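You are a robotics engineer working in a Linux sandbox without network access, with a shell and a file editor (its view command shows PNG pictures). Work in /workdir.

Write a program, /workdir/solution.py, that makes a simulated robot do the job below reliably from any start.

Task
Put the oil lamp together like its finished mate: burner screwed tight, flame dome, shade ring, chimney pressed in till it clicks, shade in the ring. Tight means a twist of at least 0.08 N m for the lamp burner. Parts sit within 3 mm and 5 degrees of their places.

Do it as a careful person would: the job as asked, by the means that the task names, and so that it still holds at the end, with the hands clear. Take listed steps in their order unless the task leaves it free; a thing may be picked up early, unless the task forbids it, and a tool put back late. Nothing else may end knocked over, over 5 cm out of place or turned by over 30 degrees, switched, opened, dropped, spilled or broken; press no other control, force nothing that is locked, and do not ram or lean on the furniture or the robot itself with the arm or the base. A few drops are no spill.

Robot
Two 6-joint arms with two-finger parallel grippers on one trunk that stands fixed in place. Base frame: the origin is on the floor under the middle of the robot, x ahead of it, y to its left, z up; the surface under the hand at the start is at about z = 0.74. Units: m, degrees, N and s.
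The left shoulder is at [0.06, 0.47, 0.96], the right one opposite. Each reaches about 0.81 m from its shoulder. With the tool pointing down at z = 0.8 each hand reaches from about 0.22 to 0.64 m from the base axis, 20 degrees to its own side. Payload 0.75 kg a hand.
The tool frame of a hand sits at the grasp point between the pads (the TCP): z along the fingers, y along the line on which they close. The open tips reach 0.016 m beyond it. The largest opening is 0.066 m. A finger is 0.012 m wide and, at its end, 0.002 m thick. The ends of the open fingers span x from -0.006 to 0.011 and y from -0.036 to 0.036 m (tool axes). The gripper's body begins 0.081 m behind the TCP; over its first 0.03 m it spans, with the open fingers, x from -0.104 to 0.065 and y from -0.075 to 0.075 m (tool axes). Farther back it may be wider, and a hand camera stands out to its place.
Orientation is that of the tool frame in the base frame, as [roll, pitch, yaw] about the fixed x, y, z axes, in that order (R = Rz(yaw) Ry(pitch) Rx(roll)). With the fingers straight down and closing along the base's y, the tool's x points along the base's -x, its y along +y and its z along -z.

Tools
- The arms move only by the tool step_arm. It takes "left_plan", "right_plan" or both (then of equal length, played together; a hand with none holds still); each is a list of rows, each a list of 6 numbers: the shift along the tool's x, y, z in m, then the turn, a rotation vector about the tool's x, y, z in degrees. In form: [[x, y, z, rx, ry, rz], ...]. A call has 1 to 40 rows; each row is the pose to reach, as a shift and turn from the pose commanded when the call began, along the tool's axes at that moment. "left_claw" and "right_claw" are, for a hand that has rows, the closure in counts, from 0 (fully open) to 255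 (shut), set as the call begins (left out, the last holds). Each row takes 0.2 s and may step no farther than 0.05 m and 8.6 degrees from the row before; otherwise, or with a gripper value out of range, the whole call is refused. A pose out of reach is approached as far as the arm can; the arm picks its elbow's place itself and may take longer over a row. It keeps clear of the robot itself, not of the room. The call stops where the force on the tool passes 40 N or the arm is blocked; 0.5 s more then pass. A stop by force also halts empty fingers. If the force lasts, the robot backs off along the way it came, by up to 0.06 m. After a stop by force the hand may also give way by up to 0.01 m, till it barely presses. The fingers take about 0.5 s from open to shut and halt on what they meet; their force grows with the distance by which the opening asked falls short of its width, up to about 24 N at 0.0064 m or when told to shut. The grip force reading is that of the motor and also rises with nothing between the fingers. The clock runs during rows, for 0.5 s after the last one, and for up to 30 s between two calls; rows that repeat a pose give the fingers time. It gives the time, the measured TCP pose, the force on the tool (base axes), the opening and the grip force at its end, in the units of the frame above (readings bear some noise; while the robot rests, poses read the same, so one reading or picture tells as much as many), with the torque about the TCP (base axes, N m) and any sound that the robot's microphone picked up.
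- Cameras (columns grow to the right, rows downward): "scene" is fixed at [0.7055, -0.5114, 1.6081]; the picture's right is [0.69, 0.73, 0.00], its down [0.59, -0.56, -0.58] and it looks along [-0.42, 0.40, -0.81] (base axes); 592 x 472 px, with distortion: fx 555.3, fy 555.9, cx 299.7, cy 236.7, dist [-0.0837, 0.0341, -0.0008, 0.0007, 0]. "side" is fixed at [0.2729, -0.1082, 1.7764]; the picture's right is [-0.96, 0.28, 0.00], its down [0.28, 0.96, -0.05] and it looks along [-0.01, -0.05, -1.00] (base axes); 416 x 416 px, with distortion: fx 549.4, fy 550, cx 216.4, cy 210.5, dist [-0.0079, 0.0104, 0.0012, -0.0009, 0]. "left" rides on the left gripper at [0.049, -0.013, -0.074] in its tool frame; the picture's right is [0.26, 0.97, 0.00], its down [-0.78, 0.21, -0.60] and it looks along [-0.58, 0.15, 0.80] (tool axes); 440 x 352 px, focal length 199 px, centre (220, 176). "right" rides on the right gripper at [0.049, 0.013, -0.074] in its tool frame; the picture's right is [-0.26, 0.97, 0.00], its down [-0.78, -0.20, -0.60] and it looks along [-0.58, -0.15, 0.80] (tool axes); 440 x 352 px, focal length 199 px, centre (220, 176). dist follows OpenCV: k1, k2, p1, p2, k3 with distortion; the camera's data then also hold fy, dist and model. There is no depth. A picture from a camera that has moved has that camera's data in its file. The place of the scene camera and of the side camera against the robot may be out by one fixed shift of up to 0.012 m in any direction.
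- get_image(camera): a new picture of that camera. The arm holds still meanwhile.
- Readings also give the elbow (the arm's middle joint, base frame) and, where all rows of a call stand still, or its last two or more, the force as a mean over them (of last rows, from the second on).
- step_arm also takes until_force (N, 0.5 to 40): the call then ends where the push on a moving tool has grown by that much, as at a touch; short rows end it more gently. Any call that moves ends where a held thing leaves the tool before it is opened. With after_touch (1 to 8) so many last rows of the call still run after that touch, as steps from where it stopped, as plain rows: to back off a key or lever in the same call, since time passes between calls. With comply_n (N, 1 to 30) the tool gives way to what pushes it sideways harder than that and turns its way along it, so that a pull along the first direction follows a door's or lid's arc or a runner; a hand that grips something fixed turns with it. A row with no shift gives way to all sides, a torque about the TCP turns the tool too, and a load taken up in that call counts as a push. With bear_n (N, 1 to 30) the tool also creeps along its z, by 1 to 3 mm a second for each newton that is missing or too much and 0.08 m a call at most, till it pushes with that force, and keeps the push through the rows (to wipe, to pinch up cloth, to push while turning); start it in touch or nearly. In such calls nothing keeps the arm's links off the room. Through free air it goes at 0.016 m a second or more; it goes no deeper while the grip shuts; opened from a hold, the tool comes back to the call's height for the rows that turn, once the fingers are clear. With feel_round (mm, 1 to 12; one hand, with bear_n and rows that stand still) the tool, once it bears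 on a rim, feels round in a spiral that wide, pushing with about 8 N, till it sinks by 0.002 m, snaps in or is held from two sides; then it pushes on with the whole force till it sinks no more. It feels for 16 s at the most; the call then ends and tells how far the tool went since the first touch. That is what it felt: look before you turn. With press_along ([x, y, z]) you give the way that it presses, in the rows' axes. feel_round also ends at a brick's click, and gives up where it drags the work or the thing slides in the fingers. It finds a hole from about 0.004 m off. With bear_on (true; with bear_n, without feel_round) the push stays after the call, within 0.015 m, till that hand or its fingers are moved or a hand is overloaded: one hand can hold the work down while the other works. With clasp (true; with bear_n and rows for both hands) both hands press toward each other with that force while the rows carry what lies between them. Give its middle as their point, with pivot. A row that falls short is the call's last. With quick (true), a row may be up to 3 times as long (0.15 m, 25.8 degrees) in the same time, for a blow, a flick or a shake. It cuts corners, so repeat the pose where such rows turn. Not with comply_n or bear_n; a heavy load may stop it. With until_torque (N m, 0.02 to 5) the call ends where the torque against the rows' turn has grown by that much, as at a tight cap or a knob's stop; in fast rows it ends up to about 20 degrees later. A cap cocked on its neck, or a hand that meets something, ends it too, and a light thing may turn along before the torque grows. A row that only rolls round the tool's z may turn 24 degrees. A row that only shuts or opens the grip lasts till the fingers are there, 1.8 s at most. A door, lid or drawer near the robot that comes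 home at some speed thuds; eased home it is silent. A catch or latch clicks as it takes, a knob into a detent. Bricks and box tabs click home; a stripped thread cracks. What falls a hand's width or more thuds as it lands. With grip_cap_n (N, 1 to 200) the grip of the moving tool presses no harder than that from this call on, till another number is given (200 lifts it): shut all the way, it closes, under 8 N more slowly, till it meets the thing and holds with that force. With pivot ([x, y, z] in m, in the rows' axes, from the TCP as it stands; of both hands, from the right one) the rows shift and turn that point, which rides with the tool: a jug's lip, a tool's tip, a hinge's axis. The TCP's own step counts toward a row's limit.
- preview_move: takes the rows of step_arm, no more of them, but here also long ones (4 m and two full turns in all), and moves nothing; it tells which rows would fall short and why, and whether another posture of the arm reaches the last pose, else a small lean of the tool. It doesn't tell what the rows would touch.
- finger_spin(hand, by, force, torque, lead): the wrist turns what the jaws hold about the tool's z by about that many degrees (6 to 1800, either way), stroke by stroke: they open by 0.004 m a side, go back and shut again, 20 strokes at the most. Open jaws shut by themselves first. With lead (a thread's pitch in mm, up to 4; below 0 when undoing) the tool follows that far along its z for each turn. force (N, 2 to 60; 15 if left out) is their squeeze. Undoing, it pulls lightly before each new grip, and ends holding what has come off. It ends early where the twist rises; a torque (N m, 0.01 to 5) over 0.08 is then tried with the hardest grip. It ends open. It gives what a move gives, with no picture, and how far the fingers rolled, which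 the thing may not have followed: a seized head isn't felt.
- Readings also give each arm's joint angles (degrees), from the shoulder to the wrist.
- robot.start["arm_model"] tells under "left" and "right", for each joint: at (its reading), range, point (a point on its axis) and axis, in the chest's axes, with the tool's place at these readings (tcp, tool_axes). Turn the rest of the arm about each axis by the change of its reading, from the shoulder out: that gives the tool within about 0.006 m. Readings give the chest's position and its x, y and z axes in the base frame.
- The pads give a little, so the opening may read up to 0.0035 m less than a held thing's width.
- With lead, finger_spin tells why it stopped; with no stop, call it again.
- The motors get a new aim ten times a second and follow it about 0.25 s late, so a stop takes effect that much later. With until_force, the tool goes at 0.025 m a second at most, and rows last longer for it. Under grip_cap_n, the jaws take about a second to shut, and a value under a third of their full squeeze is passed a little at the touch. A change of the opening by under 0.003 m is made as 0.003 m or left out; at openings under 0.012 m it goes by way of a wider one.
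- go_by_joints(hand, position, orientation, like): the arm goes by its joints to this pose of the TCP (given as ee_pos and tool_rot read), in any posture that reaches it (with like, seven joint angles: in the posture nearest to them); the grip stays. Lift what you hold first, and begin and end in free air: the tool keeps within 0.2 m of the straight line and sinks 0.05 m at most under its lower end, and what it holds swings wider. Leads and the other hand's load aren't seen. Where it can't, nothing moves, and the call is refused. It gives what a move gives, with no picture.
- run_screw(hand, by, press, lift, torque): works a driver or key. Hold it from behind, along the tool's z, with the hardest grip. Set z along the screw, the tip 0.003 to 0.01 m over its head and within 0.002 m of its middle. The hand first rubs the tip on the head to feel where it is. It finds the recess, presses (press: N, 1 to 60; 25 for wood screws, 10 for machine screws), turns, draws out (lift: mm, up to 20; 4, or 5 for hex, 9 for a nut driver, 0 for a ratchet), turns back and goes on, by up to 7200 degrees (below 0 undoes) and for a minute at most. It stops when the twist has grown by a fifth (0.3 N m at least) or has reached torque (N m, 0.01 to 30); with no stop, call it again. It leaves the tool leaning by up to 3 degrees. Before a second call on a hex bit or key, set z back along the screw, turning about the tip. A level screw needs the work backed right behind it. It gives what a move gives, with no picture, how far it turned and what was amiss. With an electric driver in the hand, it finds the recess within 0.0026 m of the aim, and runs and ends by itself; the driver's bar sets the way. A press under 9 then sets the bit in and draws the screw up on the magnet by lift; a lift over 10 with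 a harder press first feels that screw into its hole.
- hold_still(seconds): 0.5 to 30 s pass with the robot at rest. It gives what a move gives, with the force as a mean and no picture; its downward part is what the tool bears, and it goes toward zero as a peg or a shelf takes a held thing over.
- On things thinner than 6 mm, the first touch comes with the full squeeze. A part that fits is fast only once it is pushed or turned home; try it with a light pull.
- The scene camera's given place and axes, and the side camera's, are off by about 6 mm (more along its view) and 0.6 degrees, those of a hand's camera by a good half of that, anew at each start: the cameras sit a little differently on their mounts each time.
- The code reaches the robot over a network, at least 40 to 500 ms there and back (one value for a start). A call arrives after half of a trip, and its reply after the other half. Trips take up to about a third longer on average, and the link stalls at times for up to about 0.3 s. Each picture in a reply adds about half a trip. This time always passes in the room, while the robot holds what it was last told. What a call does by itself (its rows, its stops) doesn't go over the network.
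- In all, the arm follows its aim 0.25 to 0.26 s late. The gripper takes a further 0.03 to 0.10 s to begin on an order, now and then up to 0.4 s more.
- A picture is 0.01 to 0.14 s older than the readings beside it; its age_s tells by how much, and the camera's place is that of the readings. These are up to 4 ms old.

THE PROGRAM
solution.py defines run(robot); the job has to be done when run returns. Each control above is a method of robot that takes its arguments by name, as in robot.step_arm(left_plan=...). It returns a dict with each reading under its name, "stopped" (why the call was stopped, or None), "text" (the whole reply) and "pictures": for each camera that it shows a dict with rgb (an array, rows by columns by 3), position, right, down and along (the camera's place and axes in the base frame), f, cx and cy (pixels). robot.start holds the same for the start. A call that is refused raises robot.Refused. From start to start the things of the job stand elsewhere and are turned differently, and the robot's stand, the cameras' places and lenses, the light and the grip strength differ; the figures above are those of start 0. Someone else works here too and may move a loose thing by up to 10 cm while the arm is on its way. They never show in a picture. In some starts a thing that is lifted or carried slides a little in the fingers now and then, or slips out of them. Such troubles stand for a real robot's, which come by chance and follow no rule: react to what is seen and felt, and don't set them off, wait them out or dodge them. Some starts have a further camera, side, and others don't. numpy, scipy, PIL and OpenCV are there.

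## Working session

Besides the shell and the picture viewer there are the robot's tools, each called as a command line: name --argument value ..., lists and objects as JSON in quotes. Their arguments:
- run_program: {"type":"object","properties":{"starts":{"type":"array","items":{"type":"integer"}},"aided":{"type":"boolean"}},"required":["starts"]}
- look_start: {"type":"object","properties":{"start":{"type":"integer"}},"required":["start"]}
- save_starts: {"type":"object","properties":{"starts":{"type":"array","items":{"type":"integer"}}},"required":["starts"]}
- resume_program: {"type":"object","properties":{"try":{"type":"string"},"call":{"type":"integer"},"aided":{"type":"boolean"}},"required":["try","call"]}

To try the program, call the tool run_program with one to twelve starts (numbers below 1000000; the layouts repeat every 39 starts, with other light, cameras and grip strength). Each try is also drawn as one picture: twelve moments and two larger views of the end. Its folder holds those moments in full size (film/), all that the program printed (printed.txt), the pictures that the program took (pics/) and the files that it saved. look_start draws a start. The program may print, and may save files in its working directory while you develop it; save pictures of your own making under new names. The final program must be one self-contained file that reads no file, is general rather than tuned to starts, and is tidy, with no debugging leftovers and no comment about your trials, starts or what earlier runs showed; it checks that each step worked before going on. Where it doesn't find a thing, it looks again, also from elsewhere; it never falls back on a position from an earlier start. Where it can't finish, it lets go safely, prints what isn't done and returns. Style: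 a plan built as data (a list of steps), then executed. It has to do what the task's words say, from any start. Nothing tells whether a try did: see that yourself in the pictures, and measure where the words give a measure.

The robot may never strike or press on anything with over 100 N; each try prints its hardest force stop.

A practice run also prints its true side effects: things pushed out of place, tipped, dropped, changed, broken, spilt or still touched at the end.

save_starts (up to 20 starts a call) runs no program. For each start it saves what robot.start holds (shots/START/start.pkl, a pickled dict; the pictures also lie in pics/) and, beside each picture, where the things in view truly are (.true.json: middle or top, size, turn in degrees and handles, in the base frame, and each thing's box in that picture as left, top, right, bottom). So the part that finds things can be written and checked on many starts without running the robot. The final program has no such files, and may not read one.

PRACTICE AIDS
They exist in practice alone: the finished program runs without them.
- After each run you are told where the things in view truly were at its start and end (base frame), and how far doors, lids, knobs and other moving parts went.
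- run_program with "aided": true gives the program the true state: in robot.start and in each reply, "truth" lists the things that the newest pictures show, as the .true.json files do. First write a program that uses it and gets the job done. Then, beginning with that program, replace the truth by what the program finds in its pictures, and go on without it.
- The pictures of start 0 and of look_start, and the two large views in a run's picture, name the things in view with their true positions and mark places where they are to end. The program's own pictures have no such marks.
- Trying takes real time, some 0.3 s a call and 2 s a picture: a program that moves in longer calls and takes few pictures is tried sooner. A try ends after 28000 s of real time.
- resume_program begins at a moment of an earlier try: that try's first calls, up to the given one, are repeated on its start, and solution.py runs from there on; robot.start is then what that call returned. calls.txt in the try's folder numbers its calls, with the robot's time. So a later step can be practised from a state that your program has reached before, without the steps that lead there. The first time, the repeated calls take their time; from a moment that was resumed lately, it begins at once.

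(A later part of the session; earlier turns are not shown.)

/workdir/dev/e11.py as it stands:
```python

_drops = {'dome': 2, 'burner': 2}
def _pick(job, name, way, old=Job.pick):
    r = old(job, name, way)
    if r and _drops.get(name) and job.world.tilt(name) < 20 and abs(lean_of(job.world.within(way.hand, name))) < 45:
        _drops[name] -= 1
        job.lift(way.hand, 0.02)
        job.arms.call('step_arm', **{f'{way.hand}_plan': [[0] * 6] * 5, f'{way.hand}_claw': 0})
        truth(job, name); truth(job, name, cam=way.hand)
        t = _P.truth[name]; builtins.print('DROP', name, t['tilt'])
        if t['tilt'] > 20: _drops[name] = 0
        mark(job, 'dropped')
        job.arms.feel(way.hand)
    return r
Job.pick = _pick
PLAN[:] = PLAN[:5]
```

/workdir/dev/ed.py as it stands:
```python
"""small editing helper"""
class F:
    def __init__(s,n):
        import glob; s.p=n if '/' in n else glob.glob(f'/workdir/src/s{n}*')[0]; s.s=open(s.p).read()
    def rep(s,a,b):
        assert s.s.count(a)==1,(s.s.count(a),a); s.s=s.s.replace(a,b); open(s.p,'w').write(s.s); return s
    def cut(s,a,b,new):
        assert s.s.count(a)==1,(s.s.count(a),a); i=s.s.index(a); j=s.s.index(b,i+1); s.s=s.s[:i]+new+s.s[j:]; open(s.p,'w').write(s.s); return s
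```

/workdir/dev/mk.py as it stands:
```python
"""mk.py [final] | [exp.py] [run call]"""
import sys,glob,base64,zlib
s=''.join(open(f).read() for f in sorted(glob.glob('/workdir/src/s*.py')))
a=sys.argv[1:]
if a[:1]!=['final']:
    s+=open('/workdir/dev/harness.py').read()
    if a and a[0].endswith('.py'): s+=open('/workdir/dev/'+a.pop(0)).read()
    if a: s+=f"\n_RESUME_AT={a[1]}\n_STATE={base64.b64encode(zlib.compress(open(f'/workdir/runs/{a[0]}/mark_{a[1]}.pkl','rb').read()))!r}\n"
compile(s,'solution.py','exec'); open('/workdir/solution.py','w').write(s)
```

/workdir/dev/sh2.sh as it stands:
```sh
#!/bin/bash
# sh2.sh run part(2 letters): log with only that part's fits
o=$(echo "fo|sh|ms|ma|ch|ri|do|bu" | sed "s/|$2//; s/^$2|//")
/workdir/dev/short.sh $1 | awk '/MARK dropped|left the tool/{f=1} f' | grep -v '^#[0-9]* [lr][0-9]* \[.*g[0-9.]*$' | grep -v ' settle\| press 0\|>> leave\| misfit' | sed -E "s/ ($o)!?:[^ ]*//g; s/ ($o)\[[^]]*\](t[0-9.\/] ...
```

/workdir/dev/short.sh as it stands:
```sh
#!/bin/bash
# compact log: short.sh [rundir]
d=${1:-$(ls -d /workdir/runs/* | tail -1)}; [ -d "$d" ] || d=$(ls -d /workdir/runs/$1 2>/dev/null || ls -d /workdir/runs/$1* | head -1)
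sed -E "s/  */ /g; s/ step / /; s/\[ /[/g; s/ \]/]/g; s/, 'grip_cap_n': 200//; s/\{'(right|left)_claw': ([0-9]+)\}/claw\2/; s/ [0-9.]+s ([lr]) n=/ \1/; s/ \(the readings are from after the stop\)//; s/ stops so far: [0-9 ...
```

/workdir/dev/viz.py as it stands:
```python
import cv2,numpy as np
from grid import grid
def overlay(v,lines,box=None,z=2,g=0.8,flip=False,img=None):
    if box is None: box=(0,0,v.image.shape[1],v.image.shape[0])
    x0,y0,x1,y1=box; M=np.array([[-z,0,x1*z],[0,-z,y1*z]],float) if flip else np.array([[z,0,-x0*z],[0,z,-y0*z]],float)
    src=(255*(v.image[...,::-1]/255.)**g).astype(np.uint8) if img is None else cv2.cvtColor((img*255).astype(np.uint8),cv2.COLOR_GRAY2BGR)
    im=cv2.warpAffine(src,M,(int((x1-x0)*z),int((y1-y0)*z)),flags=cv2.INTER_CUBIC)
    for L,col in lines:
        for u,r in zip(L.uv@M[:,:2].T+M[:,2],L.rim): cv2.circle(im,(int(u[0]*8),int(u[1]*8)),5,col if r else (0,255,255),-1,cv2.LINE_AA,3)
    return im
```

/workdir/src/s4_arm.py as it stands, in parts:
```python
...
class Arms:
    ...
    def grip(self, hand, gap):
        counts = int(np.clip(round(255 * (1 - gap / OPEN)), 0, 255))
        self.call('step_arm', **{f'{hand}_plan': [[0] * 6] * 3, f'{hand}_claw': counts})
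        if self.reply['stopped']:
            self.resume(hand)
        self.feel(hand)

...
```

```bash
cd /workdir; dev/short.sh 041_start13 | awk '/^#3[0-9] /{f=1} /^#5[0-9] /{f=0} f' | tail -12 | cut -c1-230; echo ...; dev/short.sh 041_start13 | grep -B8 'dome is not where' | cut -c1-230; echo; dev/short.sh 041_start9 | grep -i -B3 -A3 'force' | grep -v until_torque | cut -c1-260 | head -20;  dev/short.sh 041_start9 | grep -B14 -A12 'has turned' | cut -c1-200
```

```text
search burner ['right','scene','side','left'] True [1.84 1.84 1.84] ([0.474,-0.065,0.76],51) true tilt 50 [(1.84,50),(1.84,50),(1.84,50),(1.83,50),(1.32,50),(1.3,50)]
>> pick burner ('right',4.38,51,[44.0,57.0,41.0,-0.0,82.0,64.0])
#42 r3 claw0 [373.9 -96.2 842.6] g65.9
#43 r27 [475.8 -61.4 834.] g65.9
#44 look right fo:0.95/0.5/1 ri:0.84/0.4/0 bu:0.77/1.0/3 ma:0.94/1.0/0 ch:1.00/0.4/1 | err fo[-0.8 -3.3 0.] ri[-0.3 -2.9 0.5] bu[0.1 -3.9 1.2]t50.0/50 ch[-0.2 -3.1 0.5]
#45 r8 [476.4 -61.1 802.6] g65.9
 settle [0.55 0.63 1.29] [-0.09 0.02 0.12] q [44. 58. 44. -1. 77. 65.]
#46 look right fo:0.90/0.3/0 ri:0.79/0.4/1 bu:0.78/1.0/0 ma:0.94/0.8/1 ch:0.96/0.3/1 | err fo[-0.9 -3.5 0.] ri[-0.4 -2.9 0.5] bu[0.1 -4. 0.9]t49.9/50 ch[-0.4 -3.2 0.5]
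#47 r7 [475.3 -62.5 765.4] g65.9
#48 r7 [473.9 -63.3 767.] g65.9
#49 r7 [475.7 -61.9 769.8] g65.9
 settle [0.02 -0.25 1.33] [-0. -0.08 0.23] q [44. 61. 46. -1. 73. 65.]
...
#227 look right fo:0.88/0.9/0 bu:0.74/0.3/1 sh:0.83/1.0/0 | err fo[-2.1 -3.4 0.] sh[-2.7 -3.5 0.6] bu[-2.5 -3.9 0.7]t0.1/0
search dome ['right','scene','side','right'] True [1.89 1.89 1.86] ([0.443,-0.29,0.752],90) true tilt 90 [(1.89,90),(1.89,90),(1.86,90),(1.82,90),(1.81,90),(1.8,90)]
>> pick dome ('right',4.42,60,[40.0,21.0,117.0,-52.0,39.0,-47.0])
#228 r3 claw93 [435.1 -180.7 828.] g41.9
#229 r39 [434.3 -282.3 823.1] g41.9
#230 look right fo:0.87/0.7/1 bu:0.63/0.2/1 ma:0.87/0.4/1 do!:0.47/0.8/-1 ch:0.85/0.6/3 | err fo[-1.9 -3.4 0.] bu[-2.2 -3.9 0.8]t0.1/0 ch[-2.4 -3.7 0.5]
#231 look scene ms:0.87/0.9/0 ma:0.93/0.7/1 fo:0.94/0.9/0 ri:0.94/1.0/1 sh:0.91/1.0/0 bu:0.89/1.0/0 ch:0.86/1.0/0 do:0.91/0.6/5 | err fo[-1.9 -3.4 0.1] do[-5.7 -2.4 -0.6]t90.0/90 ri[-1.4 -3.3 0.5] sh[-2.6 -3.4 0.6] bu[-2.2 -3.9 0.
#232 look side ms:0.94/1.0/0 fo:0.99/1.0/0 sh:0.93/1.0/0 ri:0.96/1.0/1 bu:1.00/1.0/0 ch:0.93/1.0/0 | err fo[-1.9 -3.4 0.1] ri[-1.3 -3.4 0.5] sh[-2.6 -3.4 0.6] bu[-2.3 -3.9 0.8]t0.1/0 ch[-2.3 -3.8 0.5]
PRINT Trouble when I came to set the flame dome on the burner: the dome is not where it was.

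#126 r3 claw255 [350.1 -98.2 871.1] g39.4
#127 r5 [349.5 -98.6 868.4] g39.4
 press 16 moved [0.03 0.11 0.38 -0.1 -0.42 0.25] lag [0.04 -1.22 -0.54 0.15 -0.63 0.2]
#129 r5 [356.7 -99.7 865.8] g39.4
 press 16 moved [0.01 -0. 0.01 -0.09 -0.09 -0.53] lag [0.01 -1.32 -0.86 0.48 0. -0.57]
#257 r10 [573.7 -310. 812.7] g23.4
#258 look right do:0.93/0.6/1 | err do[-2.7 0.4 0.1]t0.2/0
#259 r20 [353.3 -107.7 931.5] g23.4
#260 look right sh:1.00/0.2/0 fo:0.94/0.3/0 bu:0.95/0.9/4 do:0.92/0.6/0 ri:0.85/1.0/1 ms:0.65/0.4/1 ma:0.93/0.5/0 ch:0.93/1.0/3 | err fo[-1.9 -0.8 0.1] do[-2.3 -0.8 -0.1]t0.6/1 ri[-2.9 -1.1 0.5] sh[-3
>> align right dome 0.021
#261 r7 [357.2 -106.1 910.3] g23.4
#262 r3 [357.8 -106.4 907.8] g23.4
 settle [0.95 0.43 0.52] [-0.18 0.15 0.13] q [52. 15. 102. -4. 44. 10.]
#263 look right sh:1.00/0.2/0 fo:0.96/0.3/1 bu:0.96/0.9/3 do:0.92/0.6/1 ri:0.82/0.9/1 ms:0.90/0.4/4 ma:0.98/0.5/0 ch:0.96/1.0/1 | err fo[-1.8 -0.9 0.1] do[-3.1 -1.5 0.3]t0.2/1 ri[-2.9 -1.1 0.5] sh[-3.
MARK offered dome 263
>> sink right dome 0
#264 r8 [362.6 -102.2 894.] g23.4
 misfit [5.72 5.97 7.67] 2.0
#265 look right fo:0.95/0.3/3 bu:0.92/0.8/5 ri:0.83/0.9/0 do:1.00/0.7/0 ms:0.87/0.4/3 ma:0.95/0.5/1 ch:0.95/0.8/2 | err fo[-1.8 -1. 0.1] do[-2.6 -1.3 0.6]t28.3/29 ri[-2.9 -1.1 0.5] bu[-1.8 -0.4 1.3]t0
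PRINT Trouble when I came to set the flame dome on the burner: the dome has turned in the fingers.
>> recover
#266 r3 claw255 [362.3 -102.7 892.8] g23.4
#267 r9 [360.6 -103.3 942.4] g23.4
#268 look right fo:0.95/0.2/4 bu:0.92/1.0/4 do:1.00/0.7/0 ri:0.89/1.0/1 ms:0.83/0.4/1 ma:0.91/0.5/0 ch:0.95/1.0/1 | err fo[-1. -0.3 0.1] do[-3. -0.9 -0.1]t28.8/29 ri[-2.8 -1.1 0.5] bu[-1. 0.3 1.3]t0.3
#269 r21 [351. -102.5 925.2] g23.4
#270 look right bu:0.79/0.5/0 sh:0.91/0.8/6 do:1.00/0.7/0 ch:0.97/0.8/2 | err do[-2.9 0.4 1.5]t0.7/1 sh[-2.6 -0.5 0.5] bu[-1.1 -0. 1.4]t0.3/0 ch[-2.3 0. 0.5]
>> align right dome 0.021
#271 r7 [350.7 -101.9 899.2] g23.4
#272 r5 [350.8 -102.1 898.3] g23.4
 settle [-0.93 0.39 -0.79] [0.32 0.25 0.14] q [68. 41. 72. -42. 94. 124.]
#273 look right bu:0.79/0.8/2 sh:0.85/0.7/1 do:0.92/0.7/0 ch:0.94/0.8/0 | err do[-2.8 -0.1 0.6]t0.5/0 sh[-2.5 -0.5 0.5] bu[-1.2 -0.2 1.4]t0.3/0 ch[-2.2 0. 0.5]
MARK offered dome 273
```

```bash
cd /workdir; grep -n -i 'stopped' runs/041_start9/log.txt | cut -c1-330; dev/short.sh 041_start13 | awk '/^#50 /{f=1} /^#56 /{f=0} f' | cut -c1-200; dev/short.sh 041_start15 | grep -B7 'leaves the reach' | cut -c1-200; cd dev; python3 rl.py 041_start13 50:burner:45 50:burner:45- 230:dome:35 s400 c3
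```

```text
187:#128 307.5s step r n=37 {'until_torque': 0.1} [356.5 -99.7 865.9] gap 39.4 F [-4.1, -5.5, 0.3] [0.33, -0.13, -0.05] stops so far: 1, the hardest at 40 N stopped in row 28 (right hand): the force on the tool passed its limit at 40 N (the readings are from after the stop); the commanded pose is now the measured one
220:#150 357.4s step r n=38 {'until_torque': 0.1} [ 352.8 -102.7  864.5] gap 39.4 F [-2.5, -4.5, -2.7] [0.3, -0.08, -0.1] stops so far: 1, the hardest at 40 N stopped in row 9 (right hand): the torque grew by the amount asked; the commanded pose is now the measured one
223:#152 360.1s step r n=30 {'until_torque': 0.1} [ 353.9 -103.1  864.3] gap 39.4 F [-2.4, -5.4, -1.4] [0.23, -0.09, -0.08] stops so far: 1, the hardest at 40 N stopped in row 3 (right hand): the torque grew by the amount asked; the commanded pose is now the measured one
#50 look right bu!:0.39/1.0/-1 ri:0.78/0.4/0 ma:0.93/0.6/0 ch:0.93/0.3/1 | err ri[-0.5 -2.9 0.5] ch[-0.5 -3.3 0.5]
#51 look scene ms:0.85/0.9/0 ma:0.94/0.7/0 fo:1.00/0.2/0 ri:0.95/1.0/1 sh:0.94/1.0/0 ch:0.85/1.0/0 do:1.00/1.0/0 | err fo[-0.9 -3.5 0.] do[-1.6 -4.1 0.5] ri[-0.5 -2.9 0.5] sh[-1.5 -3.3 0.6] ch[-0.5 -3
#52 look side ms:0.94/1.0/1 fo:1.00/0.5/0 sh:0.92/1.0/0 ri:0.96/0.9/1 do:1.00/1.0/0 ch:0.89/1.0/0 | err fo[-0.9 -3.5 0.] do[-1.6 -4.1 0.5] ri[-0.5 -2.9 0.5] sh[-1.4 -3.2 0.6] ch[-0.5 -3.2 0.5]
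search burner ['right','scene','side'] False [0.09 -0.02 -0.04] true tilt 50 [(0.09,115),(-0.02,115),(-0.04,50),(-0.1,50),(-0.12,50),(-0.12,50)]
PRINT Trouble when I came to screw the burner tight: the burner is not where it was.
>> recover
#54 r3 claw0 [475.2 -62.1 767.1] g65.9
#55 r9 [476. -61.6 818.7] g65.9
#186 r5 [247.5 -230.5 763.] g42.0
#187 r5 [248.6 -226.9 761.4] g42.0
 settle [0.35 1.25 -0.28] [-0.27 0.16 -0.18] q [58. 38. 104. -8. 71. -36.]
#188 look right do!:0.36/1.0/-1 ch:1.00/0.2/1 | err ch[0.6 1.1 0.5]
#189 look scene ms:0.85/0.9/1 ma:0.92/0.7/0 fo:0.91/0.9/0 ri:0.92/1.0/1 sh:0.90/1.0/0 bu:0.92/0.9/0 ch:0.94/0.5/0 | err fo[0.2 1.4 0.] ri[-0.7 1.1 0.5] sh[2.1 2.1 0.5] bu[0.9 0.8 0.7]t0.0/0 ch[0.7 1.1
#190 look side ms:0.95/0.9/1 ma:0.91/0.5/0 sh:1.00/1.0/0 fo:0.91/1.0/0 ri:0.91/1.0/0 bu:1.00/1.0/1 | err fo[0.1 1.5 0.] ri[-0.8 1.1 0.5] sh[2.2 2.2 0.5] bu[0.8 0.9 0.7]t0.0/0
search dome ['right','scene','side'] True [0.64 0.23 0.1] ([0.249,-0.228,0.754],0) true tilt 0 [(0.64,0),(0.23,90),(0.1,90),(0.09,90),(0.05,90),(0.04,90)]
PRINT Trouble when I came to set the flame dome on the burner: a straight move leaves the reach of the arm.
```

View /workdir/out/g.png

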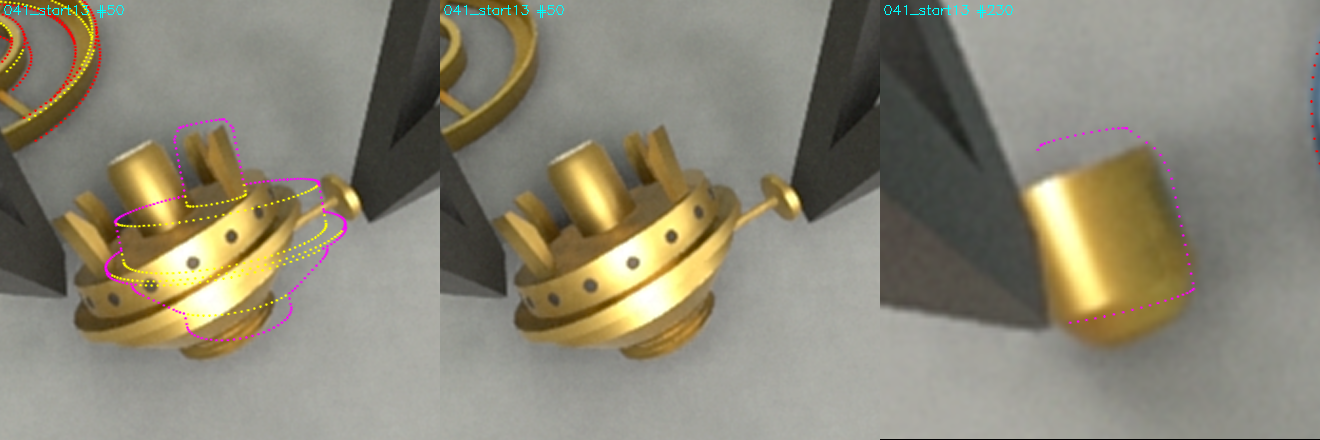

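run_program --starts '[3,34,16,25,6,17]' --aided true

```text
start 3: the program ran to its end; ended at 623 s after 198 calls; force stops 0; side effects: nl burner on the floor; picture: runs/042_start3/film.png
truly, at the start (base frame, m): china lamp font middle [0.401, -0.389, 0.788], turned 178.0 degrees; flame dome middle [0.335, -0.121, 0.753], turned -24.0 degrees; shade ring middle [0.409, 0.076, 0.744], turned -38.0 degrees; lamp shade middle [0.275, -0.385, 0.774], turned -94.0 degrees; lamp burner middle [0.396, -0.275, 0.76], turned 65.0 degrees; lamp chimney middle [0.476, -0.127, 0.76], turned -30.0 degrees; new idler wheel middle [0.308, 0.25, 0.745], turned -90.0 degrees; cracked idler wheel middle [0.398, 0.245, 0.745], turned -90.0 degrees; green scrap tray middle [0.513, 0.225, 0.751], turned -90.0 degrees; finished oil lamp middle [0.698, -0.12, 0.851], turned -120.0 degrees
truly, at the end (base frame, m): china lamp font middle [0.401, -0.389, 0.788], turned 178.0 degrees; flame dome middle [0.335, -0.121, 0.753], turned -24.0 degrees; shade ring middle [0.409, 0.076, 0.744], turned -38.0 degrees; lamp shade middle [0.276, -0.384, 0.774], turned -93.0 degrees; lamp chimney middle [0.476, -0.127, 0.76], turned -30.0 degrees; portable record player middle [0.428, 0.44, 0.796], turned -90.0 degrees; turntable platter middle [0.368, 0.668, 0.76], turned -90.0 degrees; new idler wheel middle [0.308, 0.25, 0.745], turned -90.0 degrees; cracked idler wheel middle [0.398, 0.245, 0.745], turned -90.0 degrees
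DROP burner 50
Trouble when I came to screw the burner tight: the burner is not between the fingers.
Trouble when I came to screw the burner tight: the burner is not between the fingers.
Trouble when I came to screw the burner tight: could not find the burner.
Trouble when I came to screw the burner tight: could not find the burner.
Trouble when I came to screw the burner tight: could not find the burner.
Trouble when I came to screw the burner tight: could not find the burner.
Trouble when I came to screw the burner tight: could not find the burner.
Not done: screw the burner tight; set the flame dome on the burner.

start 34: the program ran to its end; ended at 595 s after 256 calls; force stops 0; side effects: none; picture: runs/042_start34/film.png
truly, at the start (base frame, m): china lamp font middle [0.421, -0.146, 0.788], turned 61.0 degrees; flame dome middle [0.318, -0.119, 0.753], turned 109.0 degrees; shade ring middle [0.511, 0.058, 0.744], turned -33.0 degrees; lamp shade middle [0.528, -0.355, 0.774], turned 48.0 degrees; lamp burner middle [0.583, -0.224, 0.76], turned -120.0 degrees; lamp chimney middle [0.31, -0.314, 0.76], turned -132.0 degrees; cracked idler wheel middle [0.398, 0.295, 0.745], turned -90.0 degrees; new idler wheel middle [0.308, 0.3, 0.745], turned -90.0 degrees; green scrap tray middle [0.513, 0.275, 0.751], turned -90.0 degrees; finished oil lamp middle [0.698, -0.07, 0.851], turned -120.0 degrees; tent card middle [0.678, 0.05, 0.765], turned -90.0 degrees
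truly, at the end (base frame, m): china lamp font middle [0.421, -0.148, 0.788], turned 60.0 degrees; flame dome middle [0.421, -0.147, 0.868], turned -75.0 degrees; shade ring middle [0.511, 0.058, 0.744], turned -33.0 degrees; lamp shade middle [0.528, -0.355, 0.774], turned 48.0 degrees; lamp burner middle [0.42, -0.143, 0.849], turned 103.0 degrees; lamp chimney middle [0.31, -0.314, 0.76], turned -132.0 degrees; finished oil lamp middle [0.698, -0.07, 0.851], turned -120.0 degrees; portable record player middle [0.428, 0.49, 0.796], turned -90.0 degrees; new idler wheel middle [0.308, 0.3, 0.745], turned -90.0 degrees; tent card middle [0.678, 0.05, 0.765], turned -90.0 degrees; cracked idler wheel middle [0.398, 0.295, 0.745], turned -90.0 degrees; green scrap tray middle [0.513, 0.275, 0.751], turned -90.0 degrees
DROP burner 50
Trouble when I came to screw the burner tight: the burner is not between the fingers.
DROP dome 0
Trouble when I came to set the flame dome on the burner: the dome is not between the fingers.
DROP dome 90
Trouble when I came to set the flame dome on the burner: the dome is not between the fingers.
The lamp is put together.

start 16: the program ran to its end; ended at 962 s after 233 calls; force stops 0; side effects: nl burner is still touched; picture: runs/042_start16/film.png
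truly, at the start (base frame, m): china lamp font middle [0.48, -0.197, 0.788], turned -5.0 degrees; flame dome middle [0.514, -0.094, 0.753], turned 5.0 degrees; shade ring middle [0.543, 0.156, 0.744], turned -30.0 degrees; lamp shade middle [0.345, -0.182, 0.774], turned -174.0 degrees; lamp burner middle [0.312, -0.015, 0.76], turned 6.0 degrees; lamp chimney middle [0.439, 0.014, 0.76], turned -144.0 degrees; new idler wheel middle [0.358, 0.4, 0.745], turned -90.0 degrees; cracked idler wheel middle [0.448, 0.395, 0.745], turned -90.0 degrees
truly, at the end (base frame, m): china lamp font middle [0.48, -0.197, 0.788], turned -5.0 degrees; flame dome middle [0.514, -0.094, 0.753], turned 5.0 degrees; shade ring middle [0.29, 0.099, 0.744], turned -116.0 degrees; lamp shade middle [0.345, -0.182, 0.774], turned -174.0 degrees; lamp chimney middle [0.439, 0.014, 0.76], turned -144.0 degrees; new idler wheel middle [0.358, 0.4, 0.745], turned -90.0 degrees; cracked idler wheel middle [0.448, 0.395, 0.745], turned -90.0 degrees; portable record player middle [0.478, 0.59, 0.796], turned -90.0 degrees
DROP burner 0
Trouble when I came to screw the burner tight: the burner is not between the fingers.
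DROP burner 51
Trouble when I came to screw the burner tight: the burner is not between the fingers.
Trouble when I came to screw the burner tight: the burner is not where it was.
Trouble when I came to screw the burner tight: could not find the burner.
Trouble when I came to screw the burner tight: could not find the burner.
Trouble when I came to screw the burner tight: could not find the burner.
Trouble when I came to screw the burner tight: could not find the burner.
Not done: screw the burner tight; set the flame dome on the burner.

start 25: the program ran to its end; ended at 607 s after 272 calls; force stops 0; side effects: none; picture: runs/042_start25/film.png
truly, at the start (base frame, m): china lamp font middle [0.458, -0.07, 0.788], turned 1.0 degrees; flame dome middle [0.408, -0.275, 0.753], turned 177.0 degrees; shade ring middle [0.546, 0.054, 0.744], turned 111.0 degrees; lamp shade middle [0.319, -0.35, 0.774], turned -94.0 degrees; lamp burner middle [0.341, 0.049, 0.76], turned -158.0 degrees; lamp chimney middle [0.273, -0.09, 0.76], turned 110.0 degrees; new idler wheel middle [0.308, 0.3, 0.745], turned -90.0 degrees; cracked idler wheel middle [0.398, 0.295, 0.745], turned -90.0 degrees; green scrap tray middle [0.513, 0.275, 0.751], turned -90.0 degrees; tent card middle [0.678, 0.05, 0.765], turned -90.0 degrees; finished oil lamp middle [0.698, -0.07, 0.851], turned -120.0 degrees; portable record player middle [0.428, 0.49, 0.796], turned -90.0 degrees
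truly, at the end (base frame, m): china lamp font middle [0.414, -0.117, 0.788], turned -22.0 degrees; flame dome middle [0.414, -0.117, 0.868], turned -149.0 degrees; shade ring middle [0.546, 0.054, 0.744], turned 111.0 degrees; lamp shade middle [0.319, -0.35, 0.774], turned -94.0 degrees; lamp burner middle [0.416, -0.122, 0.849], turned -67.0 degrees; lamp chimney middle [0.273, -0.09, 0.76], turned 110.0 degrees; finished oil lamp middle [0.698, -0.07, 0.851], turned -120.0 degrees; portable record player middle [0.428, 0.49, 0.796], turned -90.0 degrees; new idler wheel middle [0.308, 0.3, 0.745], turned -90.0 degrees; tent card middle [0.678, 0.05, 0.765], turned -90.0 degrees; cracked idler wheel middle [0.398, 0.295, 0.745], turned -90.0 degrees; turntable platter middle [0.368, 0.718, 0.76], turned -90.0 degrees; green scrap tray middle [0.513, 0.275, 0.751], turned -90.0 degrees
DROP burner 0
Trouble when I came to screw the burner tight: the burner is not between the fingers.
DROP burner 50
Trouble when I came to screw the burner tight: the burner is not between the fingers.
DROP dome 90
Trouble when I came to set the flame dome on the burner: the dome is not between the fingers.
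The lamp is put together.

start 6: the program ran to its end; ended at 777 s after 332 calls; force stops 0; side effects: none; picture: runs/042_start6/film.png
truly, at the start (base frame, m): china lamp font middle [0.469, -0.289, 0.788], turned 93.0 degrees; flame dome middle [0.385, -0.303, 0.753], turned 75.0 degrees; shade ring middle [0.361, 0.028, 0.744], turned 160.0 degrees; lamp shade middle [0.46, -0.496, 0.774], turned -96.0 degrees; lamp burner middle [0.306, -0.199, 0.76], turned -10.0 degrees; lamp chimney middle [0.431, -0.129, 0.76], turned 102.0 degrees; new idler wheel middle [0.258, 0.2, 0.745], turned -90.0 degrees; cracked idler wheel middle [0.348, 0.195, 0.745], turned -90.0 degrees; green scrap tray middle [0.463, 0.175, 0.751], turned -90.0 degrees; finished oil lamp middle [0.648, -0.17, 0.851], turned -120.0 degrees; tent card middle [0.628, -0.05, 0.765], turned -90.0 degrees
truly, at the end (base frame, m): china lamp font middle [0.465, -0.289, 0.788], turned 83.0 degrees; flame dome middle [0.465, -0.289, 0.868], turned 126.0 degrees; shade ring middle [0.361, 0.028, 0.744], turned 160.0 degrees; lamp shade middle [0.46, -0.496, 0.774], turned -96.0 degrees; lamp burner middle [0.468, -0.285, 0.849], turned 53.0 degrees; lamp chimney middle [0.431, -0.129, 0.76], turned 102.0 degrees; finished oil lamp middle [0.648, -0.17, 0.851], turned -120.0 degrees; portable record player middle [0.378, 0.39, 0.796], turned -90.0 degrees; turntable platter middle [0.318, 0.618, 0.76], turned -90.0 degrees; tent card middle [0.628, -0.05, 0.765], turned -90.0 degrees; new idler wheel middle [0.258, 0.2, 0.745], turned -90.0 degrees; cracked idler wheel middle [0.348, 0.195, 0.745], turned -90.0 degrees
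DROP burner 115
Trouble when I came to screw the burner tight: the burner is not between the fingers.
DROP dome 0
Trouble when I came to set the flame dome on the burner: the dome is not between the fingers.
DROP dome 180
Trouble when I came to set the flame dome on the burner: the dome is not between the fingers.
The lamp is put together.

start 17: the program ran to its end; ended at 646 s after 278 calls; force stops 0; side effects: none; picture: runs/042_start17/film.png
truly, at the start (base frame, m): china lamp font middle [0.498, -0.167, 0.788], turned 40.0 degrees; flame dome middle [0.362, -0.16, 0.753], turned 81.0 degrees; shade ring middle [0.532, 0.055, 0.744], turned -175.0 degrees; lamp shade middle [0.354, -0.076, 0.774], turned -1.0 degrees; lamp burner middle [0.384, 0.126, 0.76], turned 130.0 degrees; lamp chimney middle [0.361, -0.35, 0.76], turned 120.0 degrees; finished oil lamp middle [0.698, -0.07, 0.851], turned -120.0 degrees; new idler wheel middle [0.308, 0.3, 0.745], turned -90.0 degrees; cracked idler wheel middle [0.398, 0.295, 0.745], turned -90.0 degrees
truly, at the end (base frame, m): china lamp font middle [0.494, -0.165, 0.788], turned 37.0 degrees; flame dome middle [0.494, -0.166, 0.868], turned -69.0 degrees; shade ring middle [0.532, 0.055, 0.744], turned -175.0 degrees; lamp shade middle [0.354, -0.076, 0.774], turned -1.0 degrees; lamp burner middle [0.493, -0.161, 0.849], turned 110.0 degrees; lamp chimney middle [0.361, -0.35, 0.76], turned 120.0 degrees; finished oil lamp middle [0.698, -0.07, 0.851], turned -120.0 degrees; tent card middle [0.678, 0.05, 0.765], turned -90.0 degrees; portable record player middle [0.428, 0.49, 0.796], turned -90.0 degrees; new idler wheel middle [0.308, 0.3, 0.745], turned -90.0 degrees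; cracked idler wheel middle [0.398, 0.295, 0.745], turned -90.0 degrees
DROP burner 50
Trouble when I came to screw the burner tight: the burner is not between the fingers.
DROP dome 0
Trouble when I came to set the flame dome on the burner: the dome is not between the fingers.
DROP dome 90
Trouble when I came to set the flame dome on the burner: the dome is not between the fingers.
The lamp is put together.
```

```bash
cd /workdir; dev/sh2.sh 042_start3 bu | head -36 | cut -c1-170; echo; echo =====16; dev/sh2.sh 042_start16 bu | awk '/tilt 51/{f=1} f' | head -48 | cut -c1-170
```

```text
MARK dropped 30
PRINT Trouble when I came to screw the burner tight: the burner is not between the fingers.
>> recover
#31 r3 claw0 [390. -283.6 823.5] g66.1
search burner ['right'] True [0.35 0.18 0.18] ([0.412,-0.282,0.76],50) true tilt 50 [(0.35,50),(0.18,115),(0.18,50),(0.08,115),(0.07,50),(0.03,115)]
#37 r3 claw0 [220.7 -467.1 1023.] g66.1
#40 r3 claw0 [306.3 -267.3 839.1] g66.1
search burner ['right','scene','side','right'] True [1.49 1.47 1.47] ([0.414,-0.287,0.76],46) true tilt 50 [(1.49,50),(1.47,50),(1.47,50),(1.05,115),(0.99,115),(0.95,50)]
>> pick burner ('right',2.57,16,[22.0,40.0,79.0,10.0,90.0,39.0])
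#43 r3 claw0 [375.9 -183.3 836.1] g66.1
#45 look right bu:0.82/1.0/8 | err bu[0.1 0.5 0.8]t46.2/50
>> pick burner ('right',2.61,16,[18.0,37.0,86.0,18.0,82.0,32.0])
#46 r3 claw0 [425.3 -288.3 832.6] g66.1
#48 look right bu:0.80/1.0/1 | err bu[0.1 0.4 0.4]t46.6/50
#50 look right bu:0.78/1.0/1 | err bu[0.1 0.2 0.2]t47.0/50
#53 look right bu:0.78/1.0/22 | err bu[-0.2 0.8 0.3]t47.7/50
#54 r3 claw255 [421.8 -286.2 763.9] g56.6
PRINT Trouble when I came to screw the burner tight: the burner is not between the fingers.
>> recover
#55 r3 claw31 [421.1 -286.2 763.6] g58.2
search burner ['right'] False [0.01 0.01 -0.03] true tilt 49 [(0.01,115),(0.01,0),(-0.03,50),(-0.03,50),(-0.04,50),(-0.06,50)]
#58 r29 [220.7 -467.2 1023.5] g58.0 heard: thud,thud
search burner ['scene','side'] False [-0.23 -0.24 -0.3] true tilt 93 [(-0.23,115),(-0.24,0),(-0.3,115),(-0.3,50),(-0.31,50),(-0.49,50)]
search burner ['scene','side','right'] False [-0.06 -0.08 -0.2] true tilt 115 [(-0.06,115),(-0.08,50),(-0.2,115),(-0.24,0),(-0.3,115),(-0.32,50)]
search burner ['scene','side','right'] False [-0.24 -0.32 -0.33] true tilt 115 [(-0.24,0),(-0.32,50),(-0.33,115),(-0.34,50),(-0.45,115),(-0.48,115)]
search burner ['scene','side','right'] False [-0.26 -0.27 -0.34] true tilt 115 [(-0.26,50),(-0.27,115),(-0.34,115),(-0.4,50),(-0.45,0),(-0.47,50)]
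fingers left True [-2.53 1.15 1.88]
search burner ['scene','side','left'] False [-0.26 -0.27 -0.31] true tilt 115 [(-0.26,115),(-0.27,0),(-0.31,50),(-0.32,115),(-0.34,50),(-0.4,50)]
search burner ['scene','side','left'] False [-0.42 -0.48 -0.49] true tilt 115 [(-0.42,115),(-0.48,115),(-0.49,115),(-0.5,115),(-0.5,50),(-0.51,115)]
search burner ['scene','side','left'] False [-0.05 -0.06 -0.06] true tilt 115 [(-0.05,50),(-0.06,115),(-0.06,115),(-0.21,115),(-0.23,115),(-0.23,115)]
PRINT Trouble when I came to screw the burner tight: could not find the burner.
>> recover
search burner ['scene','side'] False [-0.22 -0.33 -0.33] true tilt 115 [(-0.22,115),(-0.33,115),(-0.33,0),(-0.37,50),(-0.47,50),(-0.48,50)]
search burner ['scene','side','right'] False [-0.07 -0.1 -0.25] true tilt 115 [(-0.07,50),(-0.1,50),(-0.25,0),(-0.32,115),(-0.33,50),(-0.41,50)]
search burner ['scene','side','right'] False [-0.31 -0.31 -0.35] true tilt 115 [(-0.31,0),(-0.31,115),(-0.35,50),(-0.49,115),(-0.5,50),(-0.51,50)]
search burner ['scene','side','right'] False [-0.23 -0.27 -0.28] true tilt 115 [(-0.23,115),(-0.27,115),(-0.28,50),(-0.38,115),(-0.54,50),(-0.54,50)]

=====16
 truth burner [121.7 -7. 162.] yaw 87.0 tilt 51 ;
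MARK dropped 59
PRINT Trouble when I came to screw the burner tight: the burner is not between the fingers.
>> recover
#60 r3 claw0 [325.8 -4.4 823.9] g65.9
search burner ['right'] True [0.21 0.18 0.18] ([0.507,0.159,0.76],118) true tilt 51 [(0.21,115),(0.18,50),(0.18,115),(0.11,50),(0.04,115),(0.02,115)]
#66 l3 claw0 [218.2 469. 1022.2] g65.9
#69 r3 claw0 [221.6 -470.5 1024.2] g65.9
search burner ['right','scene','side','left'] True [0.16 0. -0.05] ([0.535,0.149,0.759],55) true tilt 51 [(0.16,50),(0.0,115),(-0.05,115),(-0.05,115),(-0.17,115),(-0.19,1
>> move ring [0.54 0.16 0.74]
>> pick ring ('left',3.88,10,[36.0,54.0,50.0,-10.0,75.0,83.0])
#73 l3 claw15 [217.5 466. 1022.5] g62.1
#76 look left bu:0.70/0.8/15 | err
turn ring 0.44 0.0 59 -30.0
>> pick ring ('left',3.96,10,[36.0,52.0,54.0,-10.0,71.0,68.0])
#77 l3 claw15 [544. 163.5 820.3] g62.1
#79 look left bu:0.66/0.8/11 | err
#83 look left bu:0.56/0.8/6 | err
#86 look left bu!:0.36/0.7/-1 | err
search burner ['left','scene','side'] False [-0.02 -0.09 -0.09] true tilt 51 [(-0.02,115),(-0.09,115),(-0.09,115),(-0.13,115),(-0.17,115),(-0.21,0)]
#90 l3 claw255 [544.9 159.9 758.] g46.4
#91 look left bu!:0.45/0.5/-1 | err
search burner ['left','scene','side'] False [0.06 -0.14 -0.18] true tilt 51 [(0.06,115),(-0.14,50),(-0.18,115),(-0.19,0),(-0.19,115),(-0.19,115)]
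#96 look left bu!:0.00/0.9/-1 | err
search burner ['left','scene','side'] False [-0.19 -0.19 -0.21] true tilt 51 [(-0.19,50),(-0.19,0),(-0.21,50),(-0.23,115),(-0.25,115),(-0.27,50)]
>> set_down left ring [0.54 0.16 0.74]
#106 l3 claw15 [292.7 106.6 758.1] g62.4
#112 l3 claw0 [216.9 467.4 1021.9] g65.9
#115 l3 claw0 [434.1 164.4 832.] g65.9
search burner ['left','scene','side','left'] False [-0.14 -0.18 -0.2] true tilt 51 [(-0.14,115),(-0.18,115),(-0.2,115),(-0.21,0),(-0.21,115),(-0.22,115)]
PRINT Trouble when I came to screw the burner tight: the burner is not where it was.
>> recover
#118 l3 claw0 [496.9 250.9 838.1] g65.9
search burner ['left'] False [0.01] true tilt 51 [(0.01,115)]
search burner ['scene','side'] False [-0.1 -0.12 -0.18] true tilt 51 [(-0.1,115),(-0.12,115),(-0.18,50),(-0.19,50),(-0.22,0),(-0.23,115)]
search burner ['scene','side','right'] False [-0.12 -0.18 -0.18] true tilt 51 [(-0.12,115),(-0.18,115),(-0.18,50),(-0.21,115),(-0.21,50),(-0.24,115)]
search burner ['scene','side','right'] False [-0.18 -0.28 -0.29] true tilt 51 [(-0.18,115),(-0.28,50),(-0.29,115),(-0.29,50),(-0.32,115),(-0.33,115)]
search burner ['scene','side','right'] False [-0.11 -0.14 -0.19] true tilt 51 [(-0.11,115),(-0.14,115),(-0.19,115),(-0.21,50),(-0.21,0),(-0.24,115)]
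search burner ['scene','side','left'] False [-0.21 -0.21 -0.22] true tilt 51 [(-0.21,0),(-0.21,115),(-0.22,50),(-0.24,50),(-0.26,50),(-0.29,50)]
search burner ['scene','side','left'] False [-0.19 -0.21 -0.21] true tilt 51 [(-0.19,115),(-0.21,50),(-0.21,115),(-0.25,115),(-0.27,50),(-0.32,0)]
search burner ['scene','side','left'] False [-0.09 -0.1 -0.2] true tilt 51 [(-0.09,115),(-0.1,115),(-0.2,115),(-0.21,0),(-0.21,50),(-0.23,115)]
PRINT Trouble when I came to screw the burner tight: could not find the burner.
>> recover
search burner ['scene','side'] False [-0.1 -0.17 -0.18] true tilt 51 [(-0.1,115),(-0.17,115),(-0.18,0),(-0.2,50),(-0.21,115),(-0.23,50)]
search burner ['scene','side','right'] False [-0.11 -0.13 -0.14] true tilt 51 [(-0.11,50),(-0.13,115),(-0.14,50),(-0.2,115),(-0.23,115),(-0.23,115)]
search burner ['scene','side','right'] False [-0.14 -0.29 -0.32] true tilt 51 [(-0.14,115),(-0.29,115),(-0.32,115),(-0.32,115),(-0.34,50),(-0.35,50)]
search burner ['scene','side','right'] False [-0.07 -0.2 -0.2] true tilt 51 [(-0.07,115),(-0.2,0),(-0.2,115),(-0.21,50),(-0.23,115),(-0.23,50)]
search burner ['scene','side','left'] False [-0.22 -0.22 -0.27] true tilt 51 [(-0.22,50),(-0.22,0),(-0.27,115),(-0.28,50),(-0.28,115),(-0.28,115)]
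```

```bash
cd /workdir/dev; cat > /tmp/p2.py <<'EOF'
from ed import F
F('3').rep("        if support < 0.1:\n","        if support < 0.1 * (1 + len(earlier)):\n")
F('6').rep("arms.grip(hand, max(world.gap[hand], 0.058))","arms.grip(hand, max(world.gap[hand] + 0.012, 0.058))")
F('5').rep("(0,), (0.011,), (0.02,)),","(0,), (0.011,), (0.026,)),")
EOF
PYTHONPATH=. python3 /tmp/p2.py; cd ..; sed -i "s/_drops = {'dome': 2, 'burner': 2}/_drops = {'dome': 2, 'burner': 3}/" dev/e11.py; python3 dev/mk.py e11.py
```

```text
(no output)
```

run_program --starts '[3,2,21,30,36,12]' --aided true

```text
start 3: the program ran to its end; ended at 682 s after 287 calls; force stops 0; side effects: none; picture: runs/043_start3/film.png
truly, at the start (base frame, m): china lamp font middle [0.401, -0.389, 0.788], turned 178.0 degrees; flame dome middle [0.335, -0.121, 0.753], turned -24.0 degrees; shade ring middle [0.409, 0.076, 0.744], turned -38.0 degrees; lamp shade middle [0.275, -0.385, 0.774], turned -94.0 degrees; lamp burner middle [0.396, -0.275, 0.76], turned 65.0 degrees; lamp chimney middle [0.476, -0.127, 0.76], turned -30.0 degrees; new idler wheel middle [0.308, 0.25, 0.745], turned -90.0 degrees; cracked idler wheel middle [0.398, 0.245, 0.745], turned -90.0 degrees; green scrap tray middle [0.513, 0.225, 0.751], turned -90.0 degrees; finished oil lamp middle [0.698, -0.12, 0.851], turned -120.0 degrees
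truly, at the end (base frame, m): china lamp font middle [0.4, -0.396, 0.788], turned 172.0 degrees; flame dome middle [0.4, -0.396, 0.868], turned -178.0 degrees; shade ring middle [0.409, 0.076, 0.744], turned -38.0 degrees; lamp shade middle [0.275, -0.385, 0.774], turned -94.0 degrees; lamp burner middle [0.404, -0.399, 0.849], turned -33.0 degrees; lamp chimney middle [0.476, -0.127, 0.76], turned -30.0 degrees; portable record player middle [0.428, 0.44, 0.796], turned -90.0 degrees; new idler wheel middle [0.308, 0.25, 0.745], turned -90.0 degrees; cracked idler wheel middle [0.398, 0.245, 0.745], turned -90.0 degrees; finished oil lamp middle [0.698, -0.12, 0.851], turned -120.0 degrees
DROP burner 0
Trouble when I came to screw the burner tight: the burner is not between the fingers.
DROP burner 50
Trouble when I came to screw the burner tight: the burner is not between the fingers.
Trouble when I came to screw the burner tight: the burner is not between the fingers.
DROP dome 90
Trouble when I came to set the flame dome on the burner: the dome is not between the fingers.
The lamp is put together.

start 2: the program ran to its end; ended at 713 s after 288 calls; force stops 0; side effects: none; picture: runs/043_start2/film.png
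truly, at the start (base frame, m): china lamp font middle [0.298, -0.117, 0.788], turned 28.0 degrees; flame dome middle [0.206, -0.004, 0.753], turned 55.0 degrees; shade ring middle [0.379, 0.117, 0.744], turned 180.0 degrees; lamp shade middle [0.508, -0.273, 0.774], turned 86.0 degrees; lamp burner middle [0.492, -0.135, 0.76], turned -76.0 degrees; lamp chimney middle [0.506, 0.012, 0.76], turned -127.0 degrees; finished oil lamp middle [0.648, -0.02, 0.851], turned -120.0 degrees; new idler wheel middle [0.258, 0.35, 0.745], turned -90.0 degrees; cracked idler wheel middle [0.348, 0.345, 0.745], turned -90.0 degrees; green scrap tray middle [0.463, 0.325, 0.751], turned -90.0 degrees
truly, at the end (base frame, m): china lamp font middle [0.303, -0.127, 0.788], turned 23.0 degrees; flame dome middle [0.304, -0.127, 0.868], turned -56.0 degrees; shade ring middle [0.379, 0.117, 0.744], turned 180.0 degrees; lamp shade middle [0.508, -0.273, 0.774], turned 86.0 degrees; lamp burner middle [0.306, -0.123, 0.849], turned 56.0 degrees; lamp chimney middle [0.506, 0.012, 0.76], turned -127.0 degrees; portable record player middle [0.378, 0.54, 0.796], turned -90.0 degrees; new idler wheel middle [0.258, 0.35, 0.745], turned -90.0 degrees; cracked idler wheel middle [0.348, 0.345, 0.745], turned -90.0 degrees; finished oil lamp middle [0.648, -0.02, 0.851], turned -120.0 degrees; green scrap tray middle [0.463, 0.325, 0.751], turned -90.0 degrees; tent card middle [0.628, 0.1, 0.765], turned -90.0 degrees
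DROP burner 50
Trouble when I came to screw the burner tight: the burner is not between the fingers.
DROP dome 0
Trouble when I came to set the flame dome on the burner: the dome is not between the fingers.
DROP dome 180
Trouble when I came to set the flame dome on the burner: the dome is not between the fingers.
The lamp is put together.

start 21: the program ran to its end; ended at 708 s after 297 calls; force stops 1, the hardest at 40 N; side effects: none; picture: runs/043_start21/film.png
truly, at the start (base frame, m): china lamp font middle [0.462, -0.148, 0.788], turned -120.0 degrees; flame dome middle [0.585, -0.14, 0.753], turned -48.0 degrees; shade ring middle [0.521, 0.197, 0.744], turned 28.0 degrees; lamp shade middle [0.311, -0.057, 0.774], turned 84.0 degrees; lamp burner middle [0.438, 0.077, 0.76], turned -164.0 degrees; lamp chimney middle [0.323, 0.086, 0.76], turned 99.0 degrees; cracked idler wheel middle [0.398, 0.395, 0.745], turned -90.0 degrees; new idler wheel middle [0.308, 0.4, 0.745], turned -90.0 degrees; green scrap tray middle [0.513, 0.375, 0.751], turned -90.0 degrees; tent card middle [0.678, 0.15, 0.765], turned -90.0 degrees; finished oil lamp middle [0.698, 0.03, 0.851], turned -120.0 degrees
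truly, at the end (base frame, m): china lamp font middle [0.466, -0.155, 0.788], turned -129.0 degrees; flame dome middle [0.466, -0.154, 0.868], turned -115.0 degrees; shade ring middle [0.521, 0.197, 0.744], turned 28.0 degrees; lamp shade middle [0.311, -0.057, 0.774], turned 84.0 degrees; lamp burner middle [0.464, -0.159, 0.849], turned -113.0 degrees; lamp chimney middle [0.323, 0.086, 0.76], turned 99.0 degrees; new idler wheel middle [0.308, 0.4, 0.745], turned -90.0 degrees; finished oil lamp middle [0.698, 0.03, 0.851], turned -120.0 degrees; cracked idler wheel middle [0.398, 0.395, 0.745], turned -90.0 degrees; portable record player middle [0.428, 0.59, 0.796], turned -90.0 degrees; tent card middle [0.678, 0.15, 0.765], turned -90.0 degrees; green scrap tray middle [0.513, 0.375, 0.751], turned -90.0 degrees
Trouble when I came to screw the burner tight: the burner is not where it was.
DROP burner 0
Trouble when I came to screw the burner tight: the burner is not between the fingers.
DROP burner 0
Trouble when I came to screw the burner tight: the burner is not between the fingers.
DROP burner 0
Trouble when I came to screw the burner tight: the burner is not between the fingers.
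DROP dome 90
Trouble when I came to set the flame dome on the burner: the dome is not between the fingers.
The lamp is put together.

start 30: the program ran to its end; ended at 1107 s after 386 calls; force stops 0; side effects: none; picture: runs/043_start30/film.png
truly, at the start (base frame, m): china lamp font middle [0.446, -0.174, 0.788], turned -148.0 degrees; flame dome middle [0.268, 0.017, 0.753], turned -40.0 degrees; shade ring middle [0.425, -0.013, 0.744], turned 174.0 degrees; lamp shade middle [0.326, -0.319, 0.774], turned 140.0 degrees; lamp burner middle [0.295, 0.123, 0.76], turned 95.0 degrees; lamp chimney middle [0.3, -0.081, 0.76], turned -159.0 degrees; cracked idler wheel middle [0.348, 0.345, 0.745], turned -90.0 degrees; finished oil lamp middle [0.648, -0.02, 0.851], turned -120.0 degrees; green scrap tray middle [0.463, 0.325, 0.751], turned -90.0 degrees; new idler wheel middle [0.258, 0.35, 0.745], turned -90.0 degrees; tent card middle [0.628, 0.1, 0.765], turned -90.0 degrees
truly, at the end (base frame, m): china lamp font middle [0.44, -0.178, 0.788], turned -164.0 degrees; flame dome middle [0.44, -0.178, 0.868], turned -44.0 degrees; shade ring middle [0.425, -0.013, 0.744], turned 174.0 degrees; lamp shade middle [0.326, -0.319, 0.774], turned 140.0 degrees; lamp burner middle [0.445, -0.175, 0.849], turned 32.0 degrees; lamp chimney middle [0.3, -0.081, 0.76], turned -159.0 degrees; finished oil lamp middle [0.648, -0.02, 0.851], turned -120.0 degrees; new idler wheel middle [0.258, 0.35, 0.745], turned -90.0 degrees; portable record player middle [0.378, 0.54, 0.796], turned -90.0 degrees; cracked idler wheel middle [0.348, 0.345, 0.745], turned -90.0 degrees; tent card middle [0.628, 0.1, 0.765], turned -90.0 degrees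; green scrap tray middle [0.463, 0.325, 0.751], turned -90.0 degrees; turntable platter middle [0.318, 0.768, 0.76], turned -90.0 degrees
DROP burner 0
Trouble when I came to screw the burner tight: the burner is not between the fingers.
DROP dome 90
Trouble when I came to screw the burner tight: the dome is not between the fingers.
DROP burner 50
Trouble when I came to screw the burner tight: the burner is not between the fingers.
Trouble when I came to set the flame dome on the burner: a straight move leaves the reach of the arm.
The lamp is put together.

start 36: the program ran to its end; ended at 863 s after 304 calls; force stops 0; side effects: none; picture: runs/043_start36/film.png
truly, at the start (base frame, m): china lamp font middle [0.331, -0.183, 0.788], turned -47.0 degrees; flame dome middle [0.462, -0.212, 0.753], turned 106.0 degrees; shade ring middle [0.545, 0.107, 0.744], turned -25.0 degrees; lamp shade middle [0.378, -0.352, 0.774], turned 108.0 degrees; lamp burner middle [0.267, -0.037, 0.76], turned 118.0 degrees; lamp chimney middle [0.515, -0.07, 0.76], turned -100.0 degrees; new idler wheel middle [0.308, 0.3, 0.745], turned -90.0 degrees; cracked idler wheel middle [0.398, 0.295, 0.745], turned -90.0 degrees; green scrap tray middle [0.513, 0.275, 0.751], turned -90.0 degrees; tent card middle [0.678, 0.05, 0.765], turned -90.0 degrees; finished oil lamp middle [0.698, -0.07, 0.851], turned -120.0 degrees
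truly, at the end (base frame, m): china lamp font middle [0.327, -0.201, 0.788], turned -69.0 degrees; flame dome middle [0.327, -0.2, 0.868], turned 26.0 degrees; shade ring middle [0.545, 0.107, 0.744], turned -25.0 degrees; lamp shade middle [0.378, -0.352, 0.774], turned 108.0 degrees; lamp burner middle [0.331, -0.198, 0.849], turned 36.0 degrees; lamp chimney middle [0.515, -0.07, 0.76], turned -100.0 degrees; portable record player middle [0.428, 0.49, 0.796], turned -90.0 degrees; new idler wheel middle [0.308, 0.3, 0.745], turned -90.0 degrees; cracked idler wheel middle [0.398, 0.295, 0.745], turned -90.0 degrees; turntable platter middle [0.368, 0.718, 0.76], turned -90.0 degrees; finished oil lamp middle [0.698, -0.07, 0.851], turned -120.0 degrees
Trouble when I came to screw the burner tight: the burner is not where it was.
DROP burner 115
Trouble when I came to screw the burner tight: the burner is not between the fingers.
DROP dome 90
Trouble when I came to set the flame dome on the burner: the dome is not between the fingers.
The lamp is put together.

start 12: the program ran to its end; ended at 717 s after 170 calls; force stops 0; side effects: nl burner on the floor; picture: runs/043_start12/film.png
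truly, at the start (base frame, m): china lamp font middle [0.444, -0.029, 0.788], turned -93.0 degrees; flame dome middle [0.531, 0.009, 0.753], turned -66.0 degrees; shade ring middle [0.549, 0.132, 0.744], turned -89.0 degrees; lamp shade middle [0.671, -0.19, 0.774], turned -108.0 degrees; lamp burner middle [0.324, -0.094, 0.76], turned 61.0 degrees; lamp chimney middle [0.453, -0.139, 0.76], turned -164.0 degrees; new idler wheel middle [0.358, 0.35, 0.745], turned -90.0 degrees; cracked idler wheel middle [0.448, 0.345, 0.745], turned -90.0 degrees
truly, at the end (base frame, m): china lamp font middle [0.444, -0.029, 0.788], turned -93.0 degrees; flame dome middle [0.531, 0.009, 0.753], turned -66.0 degrees; shade ring middle [0.549, 0.132, 0.744], turned -89.0 degrees; lamp shade middle [0.671, -0.19, 0.774], turned -108.0 degrees; lamp chimney middle [0.453, -0.139, 0.76], turned -164.0 degrees; new idler wheel middle [0.358, 0.35, 0.745], turned -90.0 degrees; portable record player middle [0.478, 0.54, 0.796], turned -90.0 degrees; cracked idler wheel middle [0.448, 0.345, 0.745], turned -90.0 degrees
DROP burner 123
Trouble when I came to screw the burner tight: the burner is not between the fingers.
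Trouble when I came to screw the burner tight: the burner is not where it was.
Trouble when I came to screw the burner tight: could not find the burner.
Trouble when I came to screw the burner tight: could not find the burner.
Trouble when I came to screw the burner tight: could not find the burner.
Trouble when I came to screw the burner tight: the burner is not where it was.
Trouble when I came to screw the burner tight: the right arm was stopped: stopped in row 4 (right hand): the arm was blocked; the commanded pose is now the measured one.
Trouble when I came to put everything down: the right arm was stopped: stopped in row 4 (right hand): the arm was blocked; the commanded pose is now the measured one.
Not done: screw the burner tight; set the flame dome on the burner.
```

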